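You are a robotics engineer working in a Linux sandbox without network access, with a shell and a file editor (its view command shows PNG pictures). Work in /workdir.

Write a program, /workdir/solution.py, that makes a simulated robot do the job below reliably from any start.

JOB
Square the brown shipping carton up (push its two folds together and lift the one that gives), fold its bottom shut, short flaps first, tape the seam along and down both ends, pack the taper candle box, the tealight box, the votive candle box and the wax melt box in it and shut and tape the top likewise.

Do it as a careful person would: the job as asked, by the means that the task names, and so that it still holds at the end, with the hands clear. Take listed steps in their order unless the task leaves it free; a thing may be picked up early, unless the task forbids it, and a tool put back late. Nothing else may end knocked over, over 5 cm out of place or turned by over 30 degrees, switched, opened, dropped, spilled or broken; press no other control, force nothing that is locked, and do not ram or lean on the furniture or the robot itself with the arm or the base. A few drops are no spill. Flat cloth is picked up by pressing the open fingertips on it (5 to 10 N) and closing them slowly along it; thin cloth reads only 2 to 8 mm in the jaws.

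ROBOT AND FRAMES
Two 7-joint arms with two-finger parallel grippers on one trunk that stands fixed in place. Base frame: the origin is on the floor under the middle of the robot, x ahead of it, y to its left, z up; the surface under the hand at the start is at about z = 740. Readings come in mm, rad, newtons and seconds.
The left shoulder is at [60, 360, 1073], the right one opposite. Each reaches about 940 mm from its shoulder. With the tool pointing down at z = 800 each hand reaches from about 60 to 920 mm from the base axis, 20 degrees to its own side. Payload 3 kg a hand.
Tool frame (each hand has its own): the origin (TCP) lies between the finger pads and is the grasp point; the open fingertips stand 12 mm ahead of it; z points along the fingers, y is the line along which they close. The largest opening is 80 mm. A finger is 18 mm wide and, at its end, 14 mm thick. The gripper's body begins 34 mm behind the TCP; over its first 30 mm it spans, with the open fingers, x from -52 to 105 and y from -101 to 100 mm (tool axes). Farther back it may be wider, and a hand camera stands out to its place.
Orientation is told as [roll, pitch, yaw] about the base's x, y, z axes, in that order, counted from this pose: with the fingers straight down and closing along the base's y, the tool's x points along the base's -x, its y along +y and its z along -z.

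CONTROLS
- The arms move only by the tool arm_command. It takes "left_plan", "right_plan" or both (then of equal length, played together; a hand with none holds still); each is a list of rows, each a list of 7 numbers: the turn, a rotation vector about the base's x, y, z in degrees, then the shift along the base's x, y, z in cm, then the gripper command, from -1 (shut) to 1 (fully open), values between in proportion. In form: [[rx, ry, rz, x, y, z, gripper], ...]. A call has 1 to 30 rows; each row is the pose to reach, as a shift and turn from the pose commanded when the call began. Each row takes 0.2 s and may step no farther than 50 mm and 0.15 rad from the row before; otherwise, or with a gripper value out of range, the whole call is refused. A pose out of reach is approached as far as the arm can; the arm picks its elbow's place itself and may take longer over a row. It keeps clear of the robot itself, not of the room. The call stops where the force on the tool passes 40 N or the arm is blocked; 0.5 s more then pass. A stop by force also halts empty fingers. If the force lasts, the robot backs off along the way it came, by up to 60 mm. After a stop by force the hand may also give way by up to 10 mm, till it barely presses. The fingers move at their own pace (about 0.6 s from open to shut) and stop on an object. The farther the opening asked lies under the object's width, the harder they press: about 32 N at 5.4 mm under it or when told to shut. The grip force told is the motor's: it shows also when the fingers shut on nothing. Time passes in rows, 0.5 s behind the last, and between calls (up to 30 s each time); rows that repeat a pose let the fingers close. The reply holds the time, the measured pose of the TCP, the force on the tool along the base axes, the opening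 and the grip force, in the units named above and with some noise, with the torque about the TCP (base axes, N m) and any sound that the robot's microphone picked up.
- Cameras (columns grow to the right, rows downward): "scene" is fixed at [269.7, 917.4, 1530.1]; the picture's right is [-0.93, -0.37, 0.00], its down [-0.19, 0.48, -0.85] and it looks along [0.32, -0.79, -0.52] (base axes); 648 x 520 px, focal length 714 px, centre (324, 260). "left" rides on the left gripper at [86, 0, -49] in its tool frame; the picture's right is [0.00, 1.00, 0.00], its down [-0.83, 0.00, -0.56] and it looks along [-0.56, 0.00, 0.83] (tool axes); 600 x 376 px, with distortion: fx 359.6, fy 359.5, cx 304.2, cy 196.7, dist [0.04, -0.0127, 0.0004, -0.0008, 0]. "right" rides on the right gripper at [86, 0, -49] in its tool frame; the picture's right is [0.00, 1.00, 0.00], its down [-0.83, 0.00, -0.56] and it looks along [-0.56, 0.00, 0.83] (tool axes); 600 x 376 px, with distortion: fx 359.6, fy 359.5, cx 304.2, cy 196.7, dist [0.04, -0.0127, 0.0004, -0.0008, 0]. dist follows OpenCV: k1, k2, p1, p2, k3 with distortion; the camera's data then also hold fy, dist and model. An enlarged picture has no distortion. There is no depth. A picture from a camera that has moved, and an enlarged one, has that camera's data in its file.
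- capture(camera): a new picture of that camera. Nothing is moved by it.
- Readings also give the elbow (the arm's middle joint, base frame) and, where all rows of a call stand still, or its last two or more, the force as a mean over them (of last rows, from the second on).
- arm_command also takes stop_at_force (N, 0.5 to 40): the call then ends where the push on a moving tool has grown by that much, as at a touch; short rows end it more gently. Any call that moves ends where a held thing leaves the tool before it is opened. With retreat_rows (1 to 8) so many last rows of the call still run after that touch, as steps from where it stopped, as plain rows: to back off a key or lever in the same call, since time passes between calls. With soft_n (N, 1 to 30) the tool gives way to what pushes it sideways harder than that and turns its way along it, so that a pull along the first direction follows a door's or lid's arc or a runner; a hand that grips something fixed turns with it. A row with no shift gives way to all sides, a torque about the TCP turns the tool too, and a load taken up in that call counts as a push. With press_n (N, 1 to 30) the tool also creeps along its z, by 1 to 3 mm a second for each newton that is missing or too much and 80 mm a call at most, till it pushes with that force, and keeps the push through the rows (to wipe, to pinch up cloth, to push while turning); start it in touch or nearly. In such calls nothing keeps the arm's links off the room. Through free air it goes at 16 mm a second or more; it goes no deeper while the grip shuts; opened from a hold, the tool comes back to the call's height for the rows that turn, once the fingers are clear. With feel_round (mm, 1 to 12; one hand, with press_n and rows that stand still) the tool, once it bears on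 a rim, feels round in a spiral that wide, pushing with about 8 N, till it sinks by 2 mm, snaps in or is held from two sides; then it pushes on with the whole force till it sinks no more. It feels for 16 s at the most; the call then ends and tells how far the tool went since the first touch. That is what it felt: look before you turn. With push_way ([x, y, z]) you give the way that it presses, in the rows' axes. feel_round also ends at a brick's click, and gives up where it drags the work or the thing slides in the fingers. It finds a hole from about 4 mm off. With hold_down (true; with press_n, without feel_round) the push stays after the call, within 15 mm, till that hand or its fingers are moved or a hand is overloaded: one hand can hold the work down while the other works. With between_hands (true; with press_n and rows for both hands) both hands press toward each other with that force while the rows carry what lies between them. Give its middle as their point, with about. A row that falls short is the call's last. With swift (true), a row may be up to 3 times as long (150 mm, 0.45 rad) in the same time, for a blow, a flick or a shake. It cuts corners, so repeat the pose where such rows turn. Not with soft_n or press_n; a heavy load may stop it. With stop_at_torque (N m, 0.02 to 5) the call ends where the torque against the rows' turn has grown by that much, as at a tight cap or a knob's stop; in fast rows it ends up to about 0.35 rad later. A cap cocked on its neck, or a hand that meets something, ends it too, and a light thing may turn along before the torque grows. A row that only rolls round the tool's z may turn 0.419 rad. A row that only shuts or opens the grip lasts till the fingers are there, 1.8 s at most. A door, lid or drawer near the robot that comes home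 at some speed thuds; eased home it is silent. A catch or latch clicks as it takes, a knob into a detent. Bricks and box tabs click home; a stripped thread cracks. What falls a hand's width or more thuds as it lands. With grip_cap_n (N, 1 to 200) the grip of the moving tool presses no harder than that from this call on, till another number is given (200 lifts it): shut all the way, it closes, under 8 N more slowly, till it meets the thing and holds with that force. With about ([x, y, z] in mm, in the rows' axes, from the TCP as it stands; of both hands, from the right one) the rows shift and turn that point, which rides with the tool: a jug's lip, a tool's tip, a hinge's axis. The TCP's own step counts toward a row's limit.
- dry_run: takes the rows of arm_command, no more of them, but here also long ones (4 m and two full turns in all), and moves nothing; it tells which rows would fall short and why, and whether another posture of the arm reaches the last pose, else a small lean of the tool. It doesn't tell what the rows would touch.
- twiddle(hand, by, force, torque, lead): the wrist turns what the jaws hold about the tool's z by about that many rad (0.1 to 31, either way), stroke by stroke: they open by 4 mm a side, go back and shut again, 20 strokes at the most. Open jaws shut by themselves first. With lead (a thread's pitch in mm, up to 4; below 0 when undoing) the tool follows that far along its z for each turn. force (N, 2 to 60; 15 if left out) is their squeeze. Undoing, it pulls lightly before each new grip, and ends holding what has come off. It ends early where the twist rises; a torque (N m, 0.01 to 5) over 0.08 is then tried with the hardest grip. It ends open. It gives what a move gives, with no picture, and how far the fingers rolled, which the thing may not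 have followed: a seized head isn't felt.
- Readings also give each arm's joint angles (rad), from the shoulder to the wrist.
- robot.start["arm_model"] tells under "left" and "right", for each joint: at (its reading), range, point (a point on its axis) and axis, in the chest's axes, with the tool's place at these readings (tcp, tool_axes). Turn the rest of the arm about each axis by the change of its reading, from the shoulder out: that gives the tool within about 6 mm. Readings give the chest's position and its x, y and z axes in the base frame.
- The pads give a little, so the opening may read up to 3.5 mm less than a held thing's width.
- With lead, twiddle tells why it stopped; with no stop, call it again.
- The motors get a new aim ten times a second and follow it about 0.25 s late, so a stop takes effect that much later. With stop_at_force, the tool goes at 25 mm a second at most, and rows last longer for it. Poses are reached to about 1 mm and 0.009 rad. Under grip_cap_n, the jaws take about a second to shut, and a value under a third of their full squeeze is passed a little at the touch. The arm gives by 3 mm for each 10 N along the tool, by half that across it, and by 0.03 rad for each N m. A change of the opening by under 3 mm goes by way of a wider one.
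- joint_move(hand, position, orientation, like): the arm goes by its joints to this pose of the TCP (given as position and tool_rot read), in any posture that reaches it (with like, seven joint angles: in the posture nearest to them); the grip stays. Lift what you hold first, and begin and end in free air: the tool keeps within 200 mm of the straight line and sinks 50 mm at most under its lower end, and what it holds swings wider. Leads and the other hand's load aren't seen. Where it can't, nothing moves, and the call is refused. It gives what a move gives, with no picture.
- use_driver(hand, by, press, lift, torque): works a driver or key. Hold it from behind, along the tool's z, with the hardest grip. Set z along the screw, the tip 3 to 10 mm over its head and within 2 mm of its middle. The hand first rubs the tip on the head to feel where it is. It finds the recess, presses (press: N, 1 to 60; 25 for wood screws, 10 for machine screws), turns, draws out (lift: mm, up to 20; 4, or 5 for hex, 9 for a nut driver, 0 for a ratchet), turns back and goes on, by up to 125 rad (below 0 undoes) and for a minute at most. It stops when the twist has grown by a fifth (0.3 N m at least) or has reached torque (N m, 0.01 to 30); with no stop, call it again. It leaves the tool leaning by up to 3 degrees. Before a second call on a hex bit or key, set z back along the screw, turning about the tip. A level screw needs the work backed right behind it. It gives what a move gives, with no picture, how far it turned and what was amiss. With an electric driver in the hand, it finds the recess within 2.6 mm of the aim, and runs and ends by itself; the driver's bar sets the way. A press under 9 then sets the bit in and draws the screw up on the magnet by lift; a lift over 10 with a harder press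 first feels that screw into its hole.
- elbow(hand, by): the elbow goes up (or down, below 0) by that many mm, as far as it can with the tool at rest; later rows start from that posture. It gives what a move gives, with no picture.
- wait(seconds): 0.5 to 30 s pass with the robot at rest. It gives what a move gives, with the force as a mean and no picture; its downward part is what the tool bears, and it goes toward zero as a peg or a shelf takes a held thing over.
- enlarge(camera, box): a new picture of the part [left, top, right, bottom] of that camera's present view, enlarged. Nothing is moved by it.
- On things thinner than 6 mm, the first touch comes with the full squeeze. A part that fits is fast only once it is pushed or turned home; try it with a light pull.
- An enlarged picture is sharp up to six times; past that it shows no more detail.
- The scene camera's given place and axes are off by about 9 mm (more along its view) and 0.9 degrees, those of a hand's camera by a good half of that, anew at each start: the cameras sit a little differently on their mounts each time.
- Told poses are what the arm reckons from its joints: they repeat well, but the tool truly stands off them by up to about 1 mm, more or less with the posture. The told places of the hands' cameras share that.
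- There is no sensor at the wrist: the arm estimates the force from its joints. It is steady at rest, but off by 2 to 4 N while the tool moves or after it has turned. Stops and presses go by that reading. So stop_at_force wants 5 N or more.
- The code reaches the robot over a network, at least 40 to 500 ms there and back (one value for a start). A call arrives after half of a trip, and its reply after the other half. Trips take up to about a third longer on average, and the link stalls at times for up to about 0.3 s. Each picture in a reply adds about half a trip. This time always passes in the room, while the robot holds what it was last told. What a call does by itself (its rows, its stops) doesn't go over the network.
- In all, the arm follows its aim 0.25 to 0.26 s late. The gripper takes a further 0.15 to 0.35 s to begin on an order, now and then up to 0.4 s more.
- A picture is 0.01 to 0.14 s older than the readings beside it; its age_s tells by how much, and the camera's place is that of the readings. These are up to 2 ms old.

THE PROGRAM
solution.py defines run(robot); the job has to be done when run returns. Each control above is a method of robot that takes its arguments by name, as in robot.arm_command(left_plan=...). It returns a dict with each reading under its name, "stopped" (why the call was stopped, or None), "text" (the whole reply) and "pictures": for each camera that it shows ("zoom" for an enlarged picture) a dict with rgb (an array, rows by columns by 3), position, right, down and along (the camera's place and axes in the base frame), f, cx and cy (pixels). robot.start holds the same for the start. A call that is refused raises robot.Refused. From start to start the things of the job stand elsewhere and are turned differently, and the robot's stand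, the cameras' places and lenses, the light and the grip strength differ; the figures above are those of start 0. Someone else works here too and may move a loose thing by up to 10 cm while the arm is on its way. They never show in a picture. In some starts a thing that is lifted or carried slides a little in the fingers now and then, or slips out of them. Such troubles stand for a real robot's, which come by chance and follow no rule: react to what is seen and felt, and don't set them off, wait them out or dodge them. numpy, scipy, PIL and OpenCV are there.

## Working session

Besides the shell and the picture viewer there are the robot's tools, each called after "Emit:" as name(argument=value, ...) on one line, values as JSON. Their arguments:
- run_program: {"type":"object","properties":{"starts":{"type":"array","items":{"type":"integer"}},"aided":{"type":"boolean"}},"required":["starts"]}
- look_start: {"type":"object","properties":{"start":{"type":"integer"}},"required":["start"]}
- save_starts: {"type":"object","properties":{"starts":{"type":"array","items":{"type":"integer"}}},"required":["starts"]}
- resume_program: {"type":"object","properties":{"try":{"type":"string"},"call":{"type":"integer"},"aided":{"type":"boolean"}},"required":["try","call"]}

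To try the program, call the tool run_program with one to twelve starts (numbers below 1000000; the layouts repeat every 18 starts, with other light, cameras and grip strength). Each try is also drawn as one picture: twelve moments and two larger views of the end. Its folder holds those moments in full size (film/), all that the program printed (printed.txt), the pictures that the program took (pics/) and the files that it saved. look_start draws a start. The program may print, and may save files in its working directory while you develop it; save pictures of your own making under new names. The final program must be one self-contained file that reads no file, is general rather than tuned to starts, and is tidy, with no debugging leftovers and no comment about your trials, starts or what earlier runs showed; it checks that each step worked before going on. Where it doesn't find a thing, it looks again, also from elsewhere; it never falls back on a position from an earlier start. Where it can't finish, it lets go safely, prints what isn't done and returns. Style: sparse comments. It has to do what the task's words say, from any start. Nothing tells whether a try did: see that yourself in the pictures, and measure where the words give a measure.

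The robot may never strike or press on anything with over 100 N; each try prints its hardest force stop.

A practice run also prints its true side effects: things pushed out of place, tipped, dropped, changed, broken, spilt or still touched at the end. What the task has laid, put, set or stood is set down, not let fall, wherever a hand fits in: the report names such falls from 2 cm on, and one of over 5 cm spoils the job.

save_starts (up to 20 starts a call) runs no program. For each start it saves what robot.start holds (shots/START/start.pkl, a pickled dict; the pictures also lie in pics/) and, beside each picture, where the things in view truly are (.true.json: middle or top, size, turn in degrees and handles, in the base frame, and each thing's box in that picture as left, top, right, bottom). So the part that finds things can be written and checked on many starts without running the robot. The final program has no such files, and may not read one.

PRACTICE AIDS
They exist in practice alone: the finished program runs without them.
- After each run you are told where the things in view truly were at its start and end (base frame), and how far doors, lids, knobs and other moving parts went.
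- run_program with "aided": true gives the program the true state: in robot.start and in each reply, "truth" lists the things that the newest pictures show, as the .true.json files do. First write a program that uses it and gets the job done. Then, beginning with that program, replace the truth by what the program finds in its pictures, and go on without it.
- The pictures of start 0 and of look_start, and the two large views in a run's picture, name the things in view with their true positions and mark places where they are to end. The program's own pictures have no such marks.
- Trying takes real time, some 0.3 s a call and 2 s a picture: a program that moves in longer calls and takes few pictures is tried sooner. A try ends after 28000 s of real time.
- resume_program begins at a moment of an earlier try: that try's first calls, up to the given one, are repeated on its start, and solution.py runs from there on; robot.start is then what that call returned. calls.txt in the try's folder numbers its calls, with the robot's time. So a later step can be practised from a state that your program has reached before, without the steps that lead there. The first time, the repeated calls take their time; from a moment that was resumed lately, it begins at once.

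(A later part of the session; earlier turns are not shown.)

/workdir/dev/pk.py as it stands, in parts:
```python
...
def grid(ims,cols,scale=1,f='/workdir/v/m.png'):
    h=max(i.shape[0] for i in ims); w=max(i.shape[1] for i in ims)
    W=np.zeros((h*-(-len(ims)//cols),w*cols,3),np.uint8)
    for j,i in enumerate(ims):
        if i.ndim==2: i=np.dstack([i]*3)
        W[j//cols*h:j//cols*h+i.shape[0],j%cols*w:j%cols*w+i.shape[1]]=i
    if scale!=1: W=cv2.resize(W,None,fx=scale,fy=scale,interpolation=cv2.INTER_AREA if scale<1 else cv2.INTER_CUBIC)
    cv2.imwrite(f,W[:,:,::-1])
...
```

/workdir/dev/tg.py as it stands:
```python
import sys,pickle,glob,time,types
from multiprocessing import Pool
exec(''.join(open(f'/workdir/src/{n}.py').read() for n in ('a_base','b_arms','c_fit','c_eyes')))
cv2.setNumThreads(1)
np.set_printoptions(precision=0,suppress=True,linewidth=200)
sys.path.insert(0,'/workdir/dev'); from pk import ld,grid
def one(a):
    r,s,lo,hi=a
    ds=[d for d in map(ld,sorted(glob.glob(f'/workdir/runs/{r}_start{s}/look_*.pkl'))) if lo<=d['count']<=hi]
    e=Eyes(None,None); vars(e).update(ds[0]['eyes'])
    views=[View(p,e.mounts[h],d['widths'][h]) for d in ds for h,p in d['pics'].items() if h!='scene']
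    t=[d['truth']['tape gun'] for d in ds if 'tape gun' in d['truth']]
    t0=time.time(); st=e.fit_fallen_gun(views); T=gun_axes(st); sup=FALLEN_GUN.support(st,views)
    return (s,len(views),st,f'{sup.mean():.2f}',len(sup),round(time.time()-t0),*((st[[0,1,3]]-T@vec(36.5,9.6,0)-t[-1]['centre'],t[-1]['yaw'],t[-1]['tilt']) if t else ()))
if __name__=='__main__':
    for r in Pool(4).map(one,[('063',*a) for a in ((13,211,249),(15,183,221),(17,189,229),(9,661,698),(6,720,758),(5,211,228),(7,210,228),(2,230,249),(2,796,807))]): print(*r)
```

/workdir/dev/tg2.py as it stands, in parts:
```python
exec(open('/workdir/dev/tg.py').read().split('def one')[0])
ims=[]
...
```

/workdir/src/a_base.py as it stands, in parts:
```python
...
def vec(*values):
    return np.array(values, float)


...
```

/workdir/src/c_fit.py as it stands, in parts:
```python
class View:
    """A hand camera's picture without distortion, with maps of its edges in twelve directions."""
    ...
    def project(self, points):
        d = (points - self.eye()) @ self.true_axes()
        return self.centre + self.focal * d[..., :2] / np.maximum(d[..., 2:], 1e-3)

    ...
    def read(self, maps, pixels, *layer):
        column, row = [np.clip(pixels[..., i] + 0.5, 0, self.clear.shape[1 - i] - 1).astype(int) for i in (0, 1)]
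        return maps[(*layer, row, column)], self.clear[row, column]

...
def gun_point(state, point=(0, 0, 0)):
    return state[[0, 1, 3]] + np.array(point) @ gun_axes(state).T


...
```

```bash
cd /workdir && cat > dev/tg3.py <<'E'
exec(open('/workdir/dev/tg.py').read().split('def one')[0])
ims=[]
for f in sorted(glob.glob('runs/064_start40/look_26[0-6]*.pkl')):
    d=ld(f); e=d['eyes']; v=View(d['pics']['left'],e['mounts'][L]); st=vec(703.9,368.5,-134.3,769.3,-3.2,178.1)
    xs,ys=np.meshgrid(np.arange(-120,140,1/3),np.arange(-90,70,1/3))
    px=v.project(gun_point(st,np.dstack([xs,ys,0*xs-29]))).astype(np.float32)
    im=cv2.remap(v.rgb,px[...,0],px[...,1],cv2.INTER_CUBIC)
    for x in range(-120,140,20): cv2.line(im,((x+120)*3,0),((x+120)*3,480),(0,255,0) if x==0 else (0,0,255),1); cv2.putText(im,str(x),((x+120)*3,12),0,.4,(0,0,0))
    for y in range(-80,70,20): cv2.line(im,(0,(y+90)*3),(780,(y+90)*3),(0,255,0) if y==0 else (0,0,255),1); cv2.putText(im,str(y),(0,(y+90)*3),0,.4,(0,0,0))
    ims.append(im)
grid(ims,2)
E
python3 dev/tg3.py
```

```text
(no output)
```

View /workdir/v/m.png

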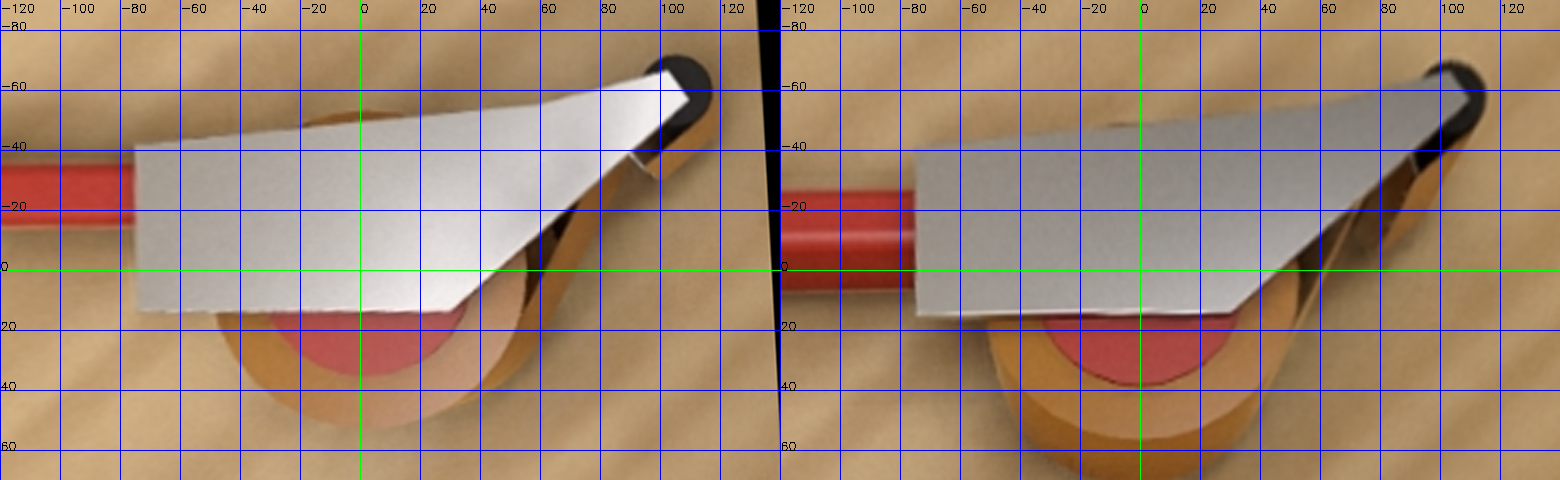

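```bash
cd /workdir; ls; wc -l src/*.py
```

```text
__pycache__
b
c
d
dev
lg
mk
mont.py
pics
runs
shots
solution.py
src
start0
v
  183 src/a_base.py
  203 src/b_arms.py
  262 src/c_eyes.py
  286 src/c_fit.py
  755 src/d_job.py
   79 src/t_truth.py
   80 src/z_dev.py
 1848 total
```

```bash
cd /workdir; cat src/a_base.py src/b_arms.py
```

```text
"""Squares a flat carton, folds and tapes its bottom, packs four boxes, folds and tapes its top."""
import contextlib
import functools
import heapq
import itertools

import cv2
import numpy as np
from scipy.ndimage import map_coordinates
from scipy.spatial.transform import Rotation

L, R = 'left', 'right'
X, Y, Z = np.eye(3)
DOWN = np.diag([-1., 1., -1.])
SHOULDER = {L: np.array([60., 360., 1073.]), R: np.array([60., -360., 1073.])}
SIDE = {L: 1, R: -1}
TABLE = 740.

# Carton, mm: spans between the middles of the boards, wall heights, flap length, board thickness.
LONG, SHORT, LONG_HIGH, SHORT_HIGH, FLAP, BOARD = 243.5, 173.5, 101., 93., 86., 3.5
# Height of the upper long flaps' hinges with the carton on its shut bottom, and on its open top flaps.
UPRIGHT, UPENDED = 102.7, 187.
BOXES = {'taper candle box': (170, 48, 26), 'tealight box': (122, 42, 35),
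         'votive candle box': (96, 50, 42), 'wax melt box': (84, 52, 28)}

# Tape gun lying on its side, from the middle of its roll: x toward the nose, y toward the blade, z up.
GUN = 'tape gun'
GUN_GRIP = np.array([-74.5, -26.5, 0.])
GUN_ROLLER = np.array([104.5, -59.5, 0.])
GUN_BUTT = np.array([-169., -26.5, 0.])
GUN_MIDDLE, GUN_BULK = 29., (240, 150, 58)
GUN_SAG = 27.5
# Height of that middle, pitch and roll of the gun on either side and on either edge.
GUN_RESTS = (29, 0, 0), (29, 0, 180), (59, -7, 90), (54, -21, -90)
COLOURS = {**dict(zip(BOXES, ('red', 'blue', 'green', 'yellow'))), GUN: 'red'}


class Failed(Exception):
    """A step could not be done."""


class OutOfReach(Failed):
    """A box can't be got at as things stand."""


def vec(*values):
    return np.array(values, float)


def unit(v):
    return np.asarray(v, float) / np.linalg.norm(v)


def sin(degrees):
    return np.sin(np.radians(degrees))


def cos(degrees):
    return np.cos(np.radians(degrees))


def wrap(degrees, period=360.):
    return (degrees + period / 2) % period - period / 2


def ramp(x, low, high):
    return float(np.clip((x - low) / (high - low), 0, 1))


def rot(axis, degrees):
    return cv2.Rodrigues(unit(axis) * np.radians(degrees))[0]


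def heading(degrees):
    return vec(cos(degrees), sin(degrees), 0)


def azimuth(v):
    return np.degrees(np.arctan2(v[1], v[0]))


def at_height(p, z):
    return vec(p[0], p[1], z)


def frame(z, x):
    z = unit(z)
    x = unit(x - z * (x @ z))
    return np.column_stack([x, np.cross(z, x), z])


GUN_TOOL = frame(vec(sin(GUN_SAG), 0, -cos(GUN_SAG)), X)


def leaning(toward, degrees, camera):
    """Fingers down, the wrist leaning toward one side, the camera on another."""
    return frame(-Z * cos(degrees) - toward * sin(degrees), camera)


def tip_at(point, Q, x=0., y=0.):
    """The pose that puts the spot (x, y) of the fingertips' plane on a point."""
    return point - Q @ vec(x, y, 12), Q


def turn_between(Qa, Qb):
    return Rotation.from_matrix(Qb @ Qa.T).as_rotvec()


def blend(a, b, t):
    return a[0] + (b[0] - a[0]) * t, Rotation.from_rotvec(turn_between(a[1], b[1]) * t).as_matrix() @ a[1]


def shifted(pose, by):
    return pose[0] + by, pose[1]


def steps(points, sizes):
    """Points along a polyline of parameters, no farther apart than sizes; without the first."""
    points = np.array(points, float)
    out = []
        count = max(1, int(np.ceil(np.max(np.abs(b - a) / sizes))))
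        out += list(np.linspace(a, b, count + 1)[1:])
    return out


def rectangle(centre, yaw, x_range, y_range):
    e, n = heading(yaw)[:2], heading(yaw + 90)[:2]
    return np.array([centre[:2] + e * x_range[i] + n * y_range[j] for i, j in ((0, 0), (1, 0), (1, 1), (0, 1))])


def footprint(place, size):
    return rectangle(place, place[2], *[(-side / 2, side / 2) for side in size[:2]])


def gap(a, b):
    """Clearance of two rectangles along their sides' normals; negative where they overlap."""
    axes = np.array([unit(r[i] - r[0]) for r in (a, b) for i in (1, 3)]).T
    pa, pb = a @ axes, b @ axes
    return np.maximum(pa.min(0) - pb.max(0), pb.min(0) - pa.max(0)).max()


def least_gap(shape, others):
    return min([gap(shape, other) for other in others], default=1e3)


def wrist(h, pose):
    p, Q = pose
    return p - 207 * Q[:, 2] + 88 * Q @ unit(at_height(Q.T @ (SHOULDER[h] - p), 0))


def stretch(h, pose):
    """How far the wrist would be beyond the arm's easy reach."""
    return np.linalg.norm(wrist(h, pose) - SHOULDER[h]) - 706


def forearm(h, pose):
    """The middles of balls of 55 mm radius that cover the forearm's lower half with the elbow up."""
    back = SHOULDER[h] - wrist(h, pose)
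    span, left = np.linalg.norm(back), unit(np.cross(back, Z))
    rise = np.degrees(np.arccos(min(1, (span ** 2 + 393 ** 2 - 327 ** 2) / (2 * span * 393))))
    return np.array([wrist(h, pose) + rot(left, rise) @ back * up / span + left * SIDE[h] * aside
                     for up in (0, 50, 100, 150) for aside in (0, 40, 80)])


def shortest_way(free, good, pace=10.):
    """Shifts over the table that lead through free ones to the nearest good one; empty if there is no way."""
    queue, seen = [(0., [(0., 0., 0.)])], set()
    while queue:
        length, way = heapq.heappop(queue)
        if way[-1] not in seen and free(vec(*way[-1])):
            if good(vec(*way[-1])):
                return list(np.array(way))
            for step in itertools.product((-pace, 0, pace), (-pace, 0, pace), [0]):
                heapq.heappush(queue, (length + np.linalg.norm(step), way + [tuple(vec(*step) + way[-1])]))
        seen.add(way[-1])
    return []


def clearance(points, centre, yaw, size):
    """Distances of points from a block that stands on the table."""
    local = np.abs((points - at_height(centre, TABLE + size[2] / 2)) @ rot(Z, yaw)) - np.array(size) / 2
    return np.linalg.norm(np.maximum(local, 0), axis=-1) + np.minimum(local.max(-1), 0)


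class Arms:
    """Absolute poses on top of the robot's relative rows."""

    POSTURE = {L: [0.3, 0, 0.1, 2.2, 0, 0.93, 0.4], R: [-0.3, 0, -0.1, 2.2, 0, 0.93, -0.4]}
    PARK = {L: vec(480, 450, 1100), R: vec(530, -290, 1100)}

    def __init__(self, robot):
        self.robot = robot
        self.last = robot.start
        self.aim = {h: self.pose(h) for h in (L, R)}
        self.opening = {h: 0. if self.squeeze(h) > 5 else self.width(h) for h in (L, R)}
        self.wall = -np.inf

    def pose(self, h):
        turn = Rotation.from_euler('xyz', self.last[h + '_tool_rot']).as_matrix()
        return np.array(self.last[h + '_position'], float), turn @ DOWN

    def force(self, h):
        return np.array(self.last[h + '_force'], float)

    def width(self, h):
        return self.last[h + '_grip_width']

    def squeeze(self, h):
        return self.last[h + '_gripper_force']

    def note(self, reply):
        if 'left_position' in reply:
            self.last = reply
        return reply

    def wait(self, seconds=0.5):
        self.note(self.robot.wait(seconds=seconds))

    def play(self, rows, **options):
        """Runs equally long lists of poses; False if the arms were stopped or fell short."""
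        for first in range(0, len(next(iter(rows.values()))), 30):
            part = {h: poses[first:first + 30] for h, poses in rows.items()}
            plans = {h + '_plan': [np.r_[np.degrees(turn_between(self.aim[h][1], Q)), (p - self.aim[h][0]) / 10,
                                         np.clip(self.opening[h] / 40 - 1, -1, 1)].tolist() for p, Q in poses]
                     for h, poses in part.items()}
            reply = self.note(self.robot.arm_command(**plans, **options))
            arrived = not reply['stopped']
            for h, poses in part.items():
                self.aim[h] = poses[-1]
                p, Q = self.pose(h)
                slack = 3 + 0.35 * np.linalg.norm(self.force(h))
                if (reply['stopped'] or np.linalg.norm(p - poses[-1][0]) > slack
                        or np.linalg.norm(turn_between(Q, poses[-1][1])) > 0.01 * slack):
                    self.aim[h] = p, Q
                    arrived = arrived and 'out of reach' not in reply['text']
            if not arrived:
                return False
            if any(self.aim[h] is not poses[-1] for h, poses in part.items()):
                return self.move({h: poses[first + len(part[h]) - 1:] for h, poses in rows.items()}, **options) \
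                    if len(next(iter(rows.values()))) > 1 else True
        return True

    def move(self, paths, step=40., spin=7., **options):
        """Goes through a pose or a list of poses for each hand, at most step mm and spin degrees a row."""
        paths = {h: path if isinstance(path, list) else [path] for h, path in paths.items()}
        rows = {h: [] for h in paths}
        here = dict(self.aim)
        for i in range(max(map(len, paths.values()))):
            goal = {h: path[min(i, len(path) - 1)] for h, path in paths.items()}
            count = int(np.ceil(max(max(np.linalg.norm(goal[h][0] - here[h][0]) / step, 1e-6,
                                        np.degrees(np.linalg.norm(turn_between(here[h][1], goal[h][1]))) / spin)
                                    for h in paths)))
            for h in paths:
                rows[h] += [blend(here[h], goal[h], (j + 1) / count) for j in range(count)]
            here = goal
        return self.play(rows, **options)

    def go(self, paths, step=40., spin=7., **options):
        if not self.move(paths, step, spin, **options):
            raise Failed(self.last['stopped'] or 'an arm could not reach')

    def shift(self, shifts, step=40.):
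        self.go({h: shifted(self.aim[h], by) for h, by in shifts.items()}, step)

    def jaws(self, openings):
        self.opening.update(openings)
        self.play({h: [self.aim[h]] * 2 for h in openings})

    @staticmethod
    def yaw(h, pose, last_joint=-45.):
        """The turn of a tool about the vertical, in the count that suits this angle of the last joint."""
        x, y, z, w = Rotation.from_matrix(pose[1] @ DOWN).as_quat()
        middle = azimuth(pose[0] - SHOULDER[h]) + last_joint * SIDE[h]
        return middle + wrap(2 * np.degrees(np.arctan2(z, w)) - middle)

    def wrist_room(self, h, pose):
        """Roughly how many degrees the last joint has left."""
        return 164 - abs(self.yaw(h, pose) - azimuth(pose[0] - SHOULDER[h]) + 45 * SIDE[h])

    def drawn_in(self, h, pose):
        """The pose shifted until it is within reach and the wrist is well off the wall."""
        p, Q = shifted(pose, 1.1 * max(0, stretch(h, pose)) * unit(at_height(SHOULDER[h] - pose[0], 0)))
        return p + Y * max(0, self.wall + 125 - min(p[1], p[1] - 250 * Q[1, 2])), Q

    def travel(self, goals, height, step=45., spin=8.):
        """Up to a height, across, turning the way that the wrist can, and down to the goals."""
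        paths = {}
        for h, goal in goals.items():
            a, b = [(at_height(p, max(p[2], height)), Q) for p, Q in (self.aim[h], goal)]
            paths[h] = a, b, self.yaw(h, b) - self.yaw(h, a, np.degrees(self.last[h + '_joint angles'][6]))
        count = int(max(max(np.linalg.norm(b[0] - a[0]) / step, abs(turn) / spin) for a, b, turn in paths.values()) * 1.1) + 1
        for h, (a, b, turn) in paths.items():
            unturned = b[0], rot(Z, -turn) @ b[1]
            across = [(t, blend(a, unturned, t)) for t in np.linspace(0, 1, count + 1)]
            paths[h] = [(p, rot(Z, turn * t) @ Q) for t, (p, Q) in across] + [goals[h]]
        if L in paths:
            paths[L][:-1] = self.detour(paths[L][:-1], paths[R][:-1] if R in paths else [self.aim[R]])
        for h, path in paths.items():
            path[:-1] = [self.drawn_in(h, pose) for pose in path[:-1]]
        if any(self.aim[h][0][2] < height - 1 for h in paths):
            self.rise({h: path[0] for h, path in paths.items()}, step, spin)
        folded = R in paths and min(np.linalg.norm((p - SHOULDER[R])[:2]) for p, _ in paths[R]) < 495
        size = 4 if folded else 20
        for first in range(1, count + 2, size):
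            self.raise_elbows(*paths)
            if not self.move({h: path[first:first + size] for h, path in paths.items()}, step, spin):
                if self.last['stopped']:
                    raise Failed(self.last['stopped'])
                for h, path in paths.items():
                    self.by_joints(h, path[-2])
                return self.go(goals, step, spin)

    def rise(self, goals, step, spin):
        """Lifts the hands. An arm that has wound itself up goes on by its joints, if it is above all things."""
        if not self.move(goals, step, spin):
            if self.last['stopped'] or min(self.aim[h][0][2] for h in goals) < TABLE + 220:
                raise Failed(self.last['stopped'] or 'an arm could not be lifted')
            for h, goal in goals.items():
                self.by_joints(h, goal)

    @staticmethod
    def detour(left, right):
        """Bends the left hand's way outward where it would come near the right hand."""
        points, others = np.array([p for p, _ in left]), np.array([p for p, _ in right])
        for bulge in range(0, 330, 30):
            bent = points + np.outer(sin(np.linspace(0, 180, len(left))), Y * bulge)
            apart = np.linalg.norm((bent - others)[:, :2], axis=1)
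            if apart.min() >= min(320, apart[0], apart[-1]) and apart[len(left) // 3:-len(left) // 3].min(initial=320) >= 320:
                break
        return [(p, Q) for p, (_, Q) in zip(bent, left)]

    def raise_elbows(self, *hands, play=110):
        """Keeps the elbows from swinging out into the room."""
        for h in hands:
            p, Q = self.aim[h]
            sideways = unit(np.cross(Z, p - 250 * Q[:, 2] - SHOULDER[h]))
            elbow = self.last[h + '_elbow'] - SHOULDER[h]
            if abs(elbow @ sideways) > (20 if h == R and elbow[1] < -45 else play):
                self.note(self.robot.elbow(hand=h, by=200))

    def by_joints(self, h, pose):
        """Goes to a pose in an easy posture."""
        self.note(self.robot.joint_move(hand=h, position=pose[0].tolist(), like=self.POSTURE[h],
                                        orientation=Rotation.from_matrix(pose[1] @ DOWN).as_euler('xyz').tolist()))
        self.aim[h] = self.pose(h)

    def park(self, *hands):
        self.travel({h: (self.PARK[h], DOWN) for h in hands}, 1080)
        self.relax(*hands)

    def relax(self, *hands):
        for h in hands:
            angles = self.last[h + '_joint angles']
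            if abs(angles[4]) > 0.35 or abs(angles[2]) > 1:
                self.by_joints(h, self.aim[h])

    def withdraw(self):
        """Lifts low hands straight up, one at a time."""
        for h in sorted((L, R), key=lambda h: -self.pose(h)[0][2]):
            p, Q = self.aim[h]
            if p[2] < 1020:
                self.move({h: (at_height(p, 1020), Q)}, 20)

    def grip(self, h, least, most, what):
        self.jaws({h: 0})
        if not least < self.width(h) < most:
            raise Failed(f'{what} was not gripped')

    def at_rest(self):
        self.wait()
        return {h: self.force(h) for h in (L, R)}

    def press(self, ways, newtons, limit, what=None, rest=None):
        """Creeps along each hand's way until the hands push with that force, and tells how far that was."""
        rest = rest or self.at_rest()
        gone = 0.
        while True:
            push = np.mean([(rest[h] - self.force(h)) @ way for h, way in ways.items()])
            if push >= newtons - 0.5 or (gone >= limit and not what):
                return gone
            if gone >= limit:
                raise Failed(f'{what} could not be felt')
            step = np.clip((newtons - push) / 3.3, 0.8, 3)
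            self.go({h: [shifted(self.aim[h], way * step)] * 3 for h, way in ways.items()})
            gone += step
```

```bash
cd /workdir; cat src/c_fit.py
```

```text
class View:
    """A hand camera's picture without distortion, with maps of its edges in twelve directions."""

    WAYS = 12

    def __init__(self, picture, mount, opening=80., shrink=1):
        self.mount = mount
        self.place = np.array(picture['position'], float)
        self.axes = np.column_stack([picture[key] for key in ('right', 'down', 'along')])
        self.focal, self.centre = vec(picture['f'], picture.get('fy', picture['f'])), vec(picture['cx'], picture['cy'])
        lens = np.diag([*self.focal, 1.])
        lens[:2, 2] = self.centre
        self.rgb = cv2.undistort(np.maximum(picture['rgb'], 1).astype(np.uint8), lens, vec(*picture.get('dist', [0] * 5)))
        if shrink > 1:
            self.rgb = cv2.resize(self.rgb, None, fx=1 / shrink, fy=1 / shrink, interpolation=cv2.INTER_AREA)
            self.focal, self.centre = self.focal / shrink, (self.centre + 0.5) / shrink - 0.5
        rows, columns = np.indices(self.rgb.shape[:2])
        aside = np.abs(columns - self.centre[0]) / self.focal[0]
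        fingers = (rows > self.centre[1] + 0.27 * self.focal[1]) & (aside > opening / 216 - 0.07) & (aside < opening / 160 + 0.35)
        self.clear = cv2.erode(self.rgb.any(2).astype(np.uint8), np.ones((9, 9)), borderValue=0).astype(bool) & ~fingers

        r, g, b = cv2.split(np.log(cv2.GaussianBlur(self.rgb.astype(np.float32), (0, 0), 1) + 8))
        self.tint = np.dstack([r - g, g - b])

        r, g, b = cv2.split(np.log(cv2.GaussianBlur(self.rgb.astype(np.float32), (0, 0), 0.7) + 25))
        layers = cv2.merge([(r + g + b) / 3, r - g, (g - b) * 0.7])
        layers -= 0.8 * cv2.GaussianBlur(layers, (0, 0), 3)
        slopes = [cv2.Scharr(layers, -1, *order) for order in ((1, 0), (0, 1))]
        grid = np.dstack(np.mgrid[-6:7, -6:7][::-1])
        strength = []
        for way in np.arange(self.WAYS) * 180 / self.WAYS:
            along, across = heading(way)[:2], heading(way + 90)[:2]
            line = np.exp(-(grid @ along) ** 2 / 18 - (grid @ across) ** 2 / 0.4)
            slope = cv2.filter2D(cv2.addWeighted(slopes[0], across[0], slopes[1], across[1], 0), -1, line / line.sum())
            strength.append(np.linalg.norm(slope, axis=2))
        strength = np.array(strength)
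        strength = np.maximum(strength - 0.8 * np.roll(strength, self.WAYS // 2, 0), 0) / max(3 * np.median(strength[::3]), 0.1)
        self.strength = strength
        near = np.array([cv2.GaussianBlur(cv2.dilate(self.belief(s), np.ones((11, 11))), (0, 0), 3) for s in strength])
        self.near = near - 0.6 * near.mean(0) - 0.15

    @staticmethod
    def belief(strength):
        return strength ** 2 / (1 + strength ** 2)

    def eye(self):
        return self.place + self.axes @ self.mount[:3]

    def true_axes(self):
        return self.axes @ cv2.Rodrigues(np.radians(self.mount[3:]))[0]

    def project(self, points):
        d = (points - self.eye()) @ self.true_axes()
        return self.centre + self.focal * d[..., :2] / np.maximum(d[..., 2:], 1e-3)

    def on_level(self, pixels, z):
        rays = np.c_[(pixels - self.centre) / self.focal, np.ones(len(pixels))] @ self.true_axes().T
        return self.eye() + rays * (z - self.eye()[2]) / np.minimum(rays[:, 2:], -1e-3)

    def shows(self, pixels):
        return self.read(self.clear, pixels)[0]

    def coloured(self, colour):
        a, b = cv2.split(self.tint)
        return {'red': (a > 0.28) & (b < 0.45 * a), 'blue': (a < -0.12) & (b < -0.14),
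                'green': (a < -0.15) & (b > 0.05), 'yellow': (b > 0.8) & (a < 0.24 * b) & (a > 0)}[colour]

    def blobs(self, colour, z):
        """Where patches of a colour would lie if they were at that height."""
        mask = cv2.morphologyEx(self.coloured(colour).astype(np.uint8), cv2.MORPH_CLOSE, np.ones((5, 5)))
        _, _, stats, middles = cv2.connectedComponentsWithStats(mask)
        return self.on_level(middles[1:][stats[1:, cv2.CC_STAT_AREA] > 120], z)

    def read(self, maps, pixels, *layer):
        column, row = [np.clip(pixels[..., i] + 0.5, 0, self.clear.shape[1 - i] - 1).astype(int) for i in (0, 1)]
        return maps[(*layer, row, column)], self.clear[row, column]

    def directions(self, points, tangents):
        along = self.project(points + tangents) - self.project(points)
        angle = np.arctan2(along[:, 1], along[:, 0])
        return np.rint(angle / np.pi * self.WAYS).astype(int) % self.WAYS, np.c_[-np.sin(angle), np.cos(angle)]

    def match(self, points, tangents, blur, contrast=1.):
        """For each point of a model's edge: its normal, the likeliest edge pixel on it and that pixel's weight."""
        pixels = self.project(points)
        way, normal = self.directions(points, tangents)
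        offsets = np.arange(-np.ceil(2.5 * blur) - 1, np.ceil(2.5 * blur) + 2)
        line = pixels[:, None] + offsets[:, None] * normal[:, None]
        profile = map_coordinates(self.strength, [way[:, None] + 0 * offsets, line[..., 1], line[..., 0]], order=1)
        before, here, after = profile[:, :-2], profile[:, 1:-1], profile[:, 2:]
        offset = offsets[1:-1] + (after - before) / np.maximum(2 * (2 * here - before - after), 1e-6)
        weight = ((here > before) & (here >= after)) * self.belief(here / contrast) * np.exp(-(offset / blur) ** 2 / 2)
        best = np.arange(len(points)), (weight * here ** 0.2).argmax(1)
        return normal, pixels + normal * np.clip(offset[best], -99, 99)[:, None], weight[best]


def block(size, pace=12.):
    """A block's half size and its edges as rows of point, tangent and the two faces' normals."""
    half, axes, rows = np.array(size) / 2, np.eye(3), []
    for i, j, k in ((0, 1, 2), (1, 2, 0), (2, 0, 1)):
        count = int(size[i] / pace)
        for a, b, t in itertools.product((-1, 1), (-1, 1), (np.arange(count) - (count - 1) / 2) * pace):
            rows.append([axes[i] * t + (axes[j] * a + axes[k] * b) * half, axes[i], axes[j] * a, axes[k] * b])
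    return half, np.array(rows)


def ring(radius, pace=7.):
    """The upper rim of a cylinder, in the form of a block."""
    angles = np.linspace(0, 360, int(2 * np.pi * radius / pace), endpoint=False)
    return np.zeros(3), np.array([[heading(a) * radius, heading(a + 90), Z, Z] for a in angles])


def cylinder(radius, height, pace=7.):
    """A cylinder's core and both its rims, in the form of a block."""
    rows = [[point + up * height / 2, tangent, unit(point), up] for point, tangent, _, _ in ring(radius, pace)[1] for up in (Z, -Z)]
    return vec(0.68 * radius, 0.68 * radius, height / 2 - 1), np.array(rows)


class Model:
    """Rigid parts, and a function that places them for a state [x, y, yaw, ...]."""

    def __init__(self, parts, placing, give):
        self.halves = np.array([half for half, _ in parts])
        self.rows = np.concatenate([rows for _, rows in parts])
        self.owner = np.concatenate([[i] * len(rows) for i, (_, rows) in enumerate(parts)]).astype(int)
        self.placing = placing
        self.give = vec(*give)

    def points(self, state, which):
        origins, turns = self.placing(state)
        return origins[self.owner[which]] + np.einsum('nij,nj->ni', turns[self.owner[which]], self.rows[which, 0])

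    def visible(self, state, view):
        """Indices, places and tangents of the edge points that face the camera and aren't hidden or joined."""
        origins, turns = self.placing(state)
        points, tangents, a, b = np.einsum('nij,nkj->kni', turns[self.owner], self.rows)
        points = points + origins[self.owner]
        sight = view.eye() - points
        which = np.flatnonzero(np.maximum((sight * a).sum(1), (sight * b).sum(1)) > 0)

        def local(p):
            return (p - origins[:, None]) @ turns

        halves = self.halves[:, None]
        for out, back in ((a, b), (b, a)):
            which = which[~(np.abs(local((points + 1.2 * out - 0.7 * back)[which])) < halves).all(2).any(0)]
        start = local((points + 0.2 * (a + b))[which])
        way = local(view.eye()[None]) - start + 1e-9
        enter, leave = (-np.sign(way) * halves - start) / way, (np.sign(way) * halves - start) / way
        which = which[~(np.maximum(enter.max(2), 0) < leave.min(2)).any(0)]
        return which, points[which], tangents[which]

    def matches(self, state, view, blur, contrast=1.):
        which, points, tangents = self.visible(state, view)
        shown = view.shows(view.project(points))
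        return which[shown], *view.match(points[shown], tangents[shown], blur, contrast)

    def support(self, state, views, blur=1.5, contrast=1., part=None):
        """How well each visible edge point is borne out by the pictures, from 0 to 1."""
        matches = [self.matches(state, view, blur, contrast) for view in views]
        return np.concatenate([weight if part is None else weight[self.owner[which] == part] for which, _, _, weight in matches])

    def merit(self, *arguments):
        return (self.support(*arguments) - 0.3).sum()

    def search(self, states, views, reach, pace, count):
        """The best few of some states, each slid over the table."""
        line = np.arange(-(reach // pace), reach // pace + 1) * pace
        shifts = np.array(list(itertools.product(line, line, [0.])))
        found = []
        for state in states:
            score = np.zeros(len(shifts))
            for view in views:
                _, points, tangents = self.visible(state, view)
                stride = 1 + len(points) // 90
                points, tangents = points[::stride], tangents[::stride]
                value, inside = view.read(view.near, view.project(points + shifts[:, None]), view.directions(points, tangents)[0])
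                score += (value * inside).sum(1) * stride
            found.append((score.max(), np.r_[state[:2] + shifts[score.argmax(), :2], state[2:]]))
        best = []
        for _, state in sorted(found, key=lambda f: -f[0]):
            if all(np.abs(state - other).max() > 11 for other in best):
                best.append(state)
        return best[:count]

    def refine(self, state, views, blurs=(6, 4, 3, 2, 1.5, 1.2)):
        state = state.copy()
        adjust([(self, state, views)], blurs)
        return state


MOUNT_GIVE = vec(4, 4, 10, 0.4, 0.4, 0.4)


def adjust(sightings, blurs, mounts=()):
    """Fits the states of (model, state, views), and the cameras' mount errors if given, in place."""
    unknowns = [*mounts, *(state for _, state, _ in sightings)]
    gives = np.concatenate([MOUNT_GIVE] * len(mounts) + [model.give for model, _, _ in sightings])
    first = np.cumsum([0] + [len(u) for u in unknowns])
    for blur in blurs:
        normal, pull = np.eye(len(gives)), np.zeros(len(gives))
        pull[:6 * len(mounts)] = -np.ravel(mounts) / gives[:6 * len(mounts)]
        for model, state, views in sightings:
            for view in views:
                which, across, found, weight = model.matches(state, view, blur)

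                def misses():
                    return ((found - view.project(model.points(state, which))) * across).sum(1)

                miss, slopes = misses(), np.zeros((len(gives), len(which)))
                for values, start in zip(unknowns, first):
                    if len(which) and (values is state or values is view.mount):
                        for i in np.flatnonzero(gives[start:start + len(values)]):
                            values[i] += 0.01
                            slopes[start + i] = (miss - misses()) * 100 * gives[start + i]
                            values[i] -= 0.01
                normal += slopes * weight / (2 * blur) ** 2 @ slopes.T
                pull += slopes * weight / (2 * blur) ** 2 @ miss
        change = np.linalg.solve(normal, pull) * gives
        for values, start in zip(unknowns, first):
            values += change[start:start + len(values)]


def carton_model(rim=None, skew_give=10):
    """Lying, or standing with its upper hinges at rim. State: x, y, yaw, skew and the four upper flaps' bends."""
    lengths, heights = vec(LONG, SHORT, LONG, SHORT) - BOARD, vec(LONG_HIGH, SHORT_HIGH, LONG_HIGH, SHORT_HIGH)
    parts = [block((length, BOARD, height)) for length, height in zip(lengths, heights)]
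    parts += [block((length - 5, BOARD, FLAP)) for length in lengths] * 2

    def placing(state):
        along = np.array([X, heading(state[3]), -X, -heading(state[3])])
        inward = along[:, [1, 0, 2]] * (-1, 1, 0)
        middles = np.roll(along * lengths[:, None], 1, 0) / 2 - inward * BOARD / 2
        bends = np.r_[np.zeros(4), state[4:], np.full(4, 90 if rim == UPRIGHT else 180)][:, None]
        along, up = np.tile(along, (3, 1)), Z * cos(bends) + np.tile(inward, (3, 1)) * sin(bends)
        origins = np.tile(middles, (3, 1)) + Z * np.r_[0 * heights, heights, -heights][:, None] / 2
        origins[4:] += up[4:] * FLAP / 2
        turn = rot(Z, state[2])
        if rim:
            origins += Z * (rim - LONG_HIGH / 2)
        else:
            origins, turn = origins - middles[0] + Y * BOARD / 2, turn @ rot(X, 90)
        return at_height(state, TABLE) + origins @ turn.T, turn @ np.stack([along, np.cross(up, along), up], 2)

    return Model(parts, placing, (30, 30, 10, skew_give) + (10 if rim else 0,) * 4)


def rigid_model(parts, origins):
    """State: x, y, yaw of a thing on the table."""
    def placing(state):
        turn = rot(Z, state[2])
        return at_height(state, TABLE) + np.array(origins) @ turn.T, np.array([turn] * len(parts))
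    return Model(parts, placing, (30, 30, 20))


@functools.cache
def box_model(size):
    return rigid_model([block(size, 7)], [(0, 0, size[2] / 2)])


def gun_axes(state):
    return rot(Z, state[2]) @ rot(Y, state[4]) @ rot(X, state[5])


def gun_point(state, point=(0, 0, 0)):
    return state[[0, 1, 3]] + np.array(point) @ gun_axes(state).T


def on_edge(gun):
    return abs(gun_axes(gun)[2, 1]) > 0.88


def free_model(parts, origins, give):
    """State: x, y, yaw, z, pitch, roll."""
    return Model(parts, lambda state: (gun_point(state, origins), np.array([gun_axes(state)] * len(parts))), give)


FLAT_CARTON, LYING_CARTON = carton_model(skew_give=0), carton_model()
STANDING_CARTON = {rim: carton_model(rim) for rim in (UPRIGHT, UPENDED)}
LYING_GUN = rigid_model([ring(54), ring(38), ring(12.5), block((128, 20, 29), 7)],
                        [(0, 0, 53), (0, 0, 53), (103.5, -59.5, 55), (-123.5, -26.5, 29)])
FALLEN_GUN = free_model([cylinder(54, 48), ring(38), cylinder(12.5, 52), block((128, 20, 29), 7)],
                        [(0, 0, 0), (0, 0, 24), (103.5, -59.5, 0), (-123.5, -26.5, 0)], (30, 30, 20, 30, 20, 20))
HELD_GUN = free_model([ring(radius, 2) for radius in (54, 38, 36, 14)], np.outer((24, 24, 25, 28.5), Z), (9, 9, 0, 9, 9, 3))
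```

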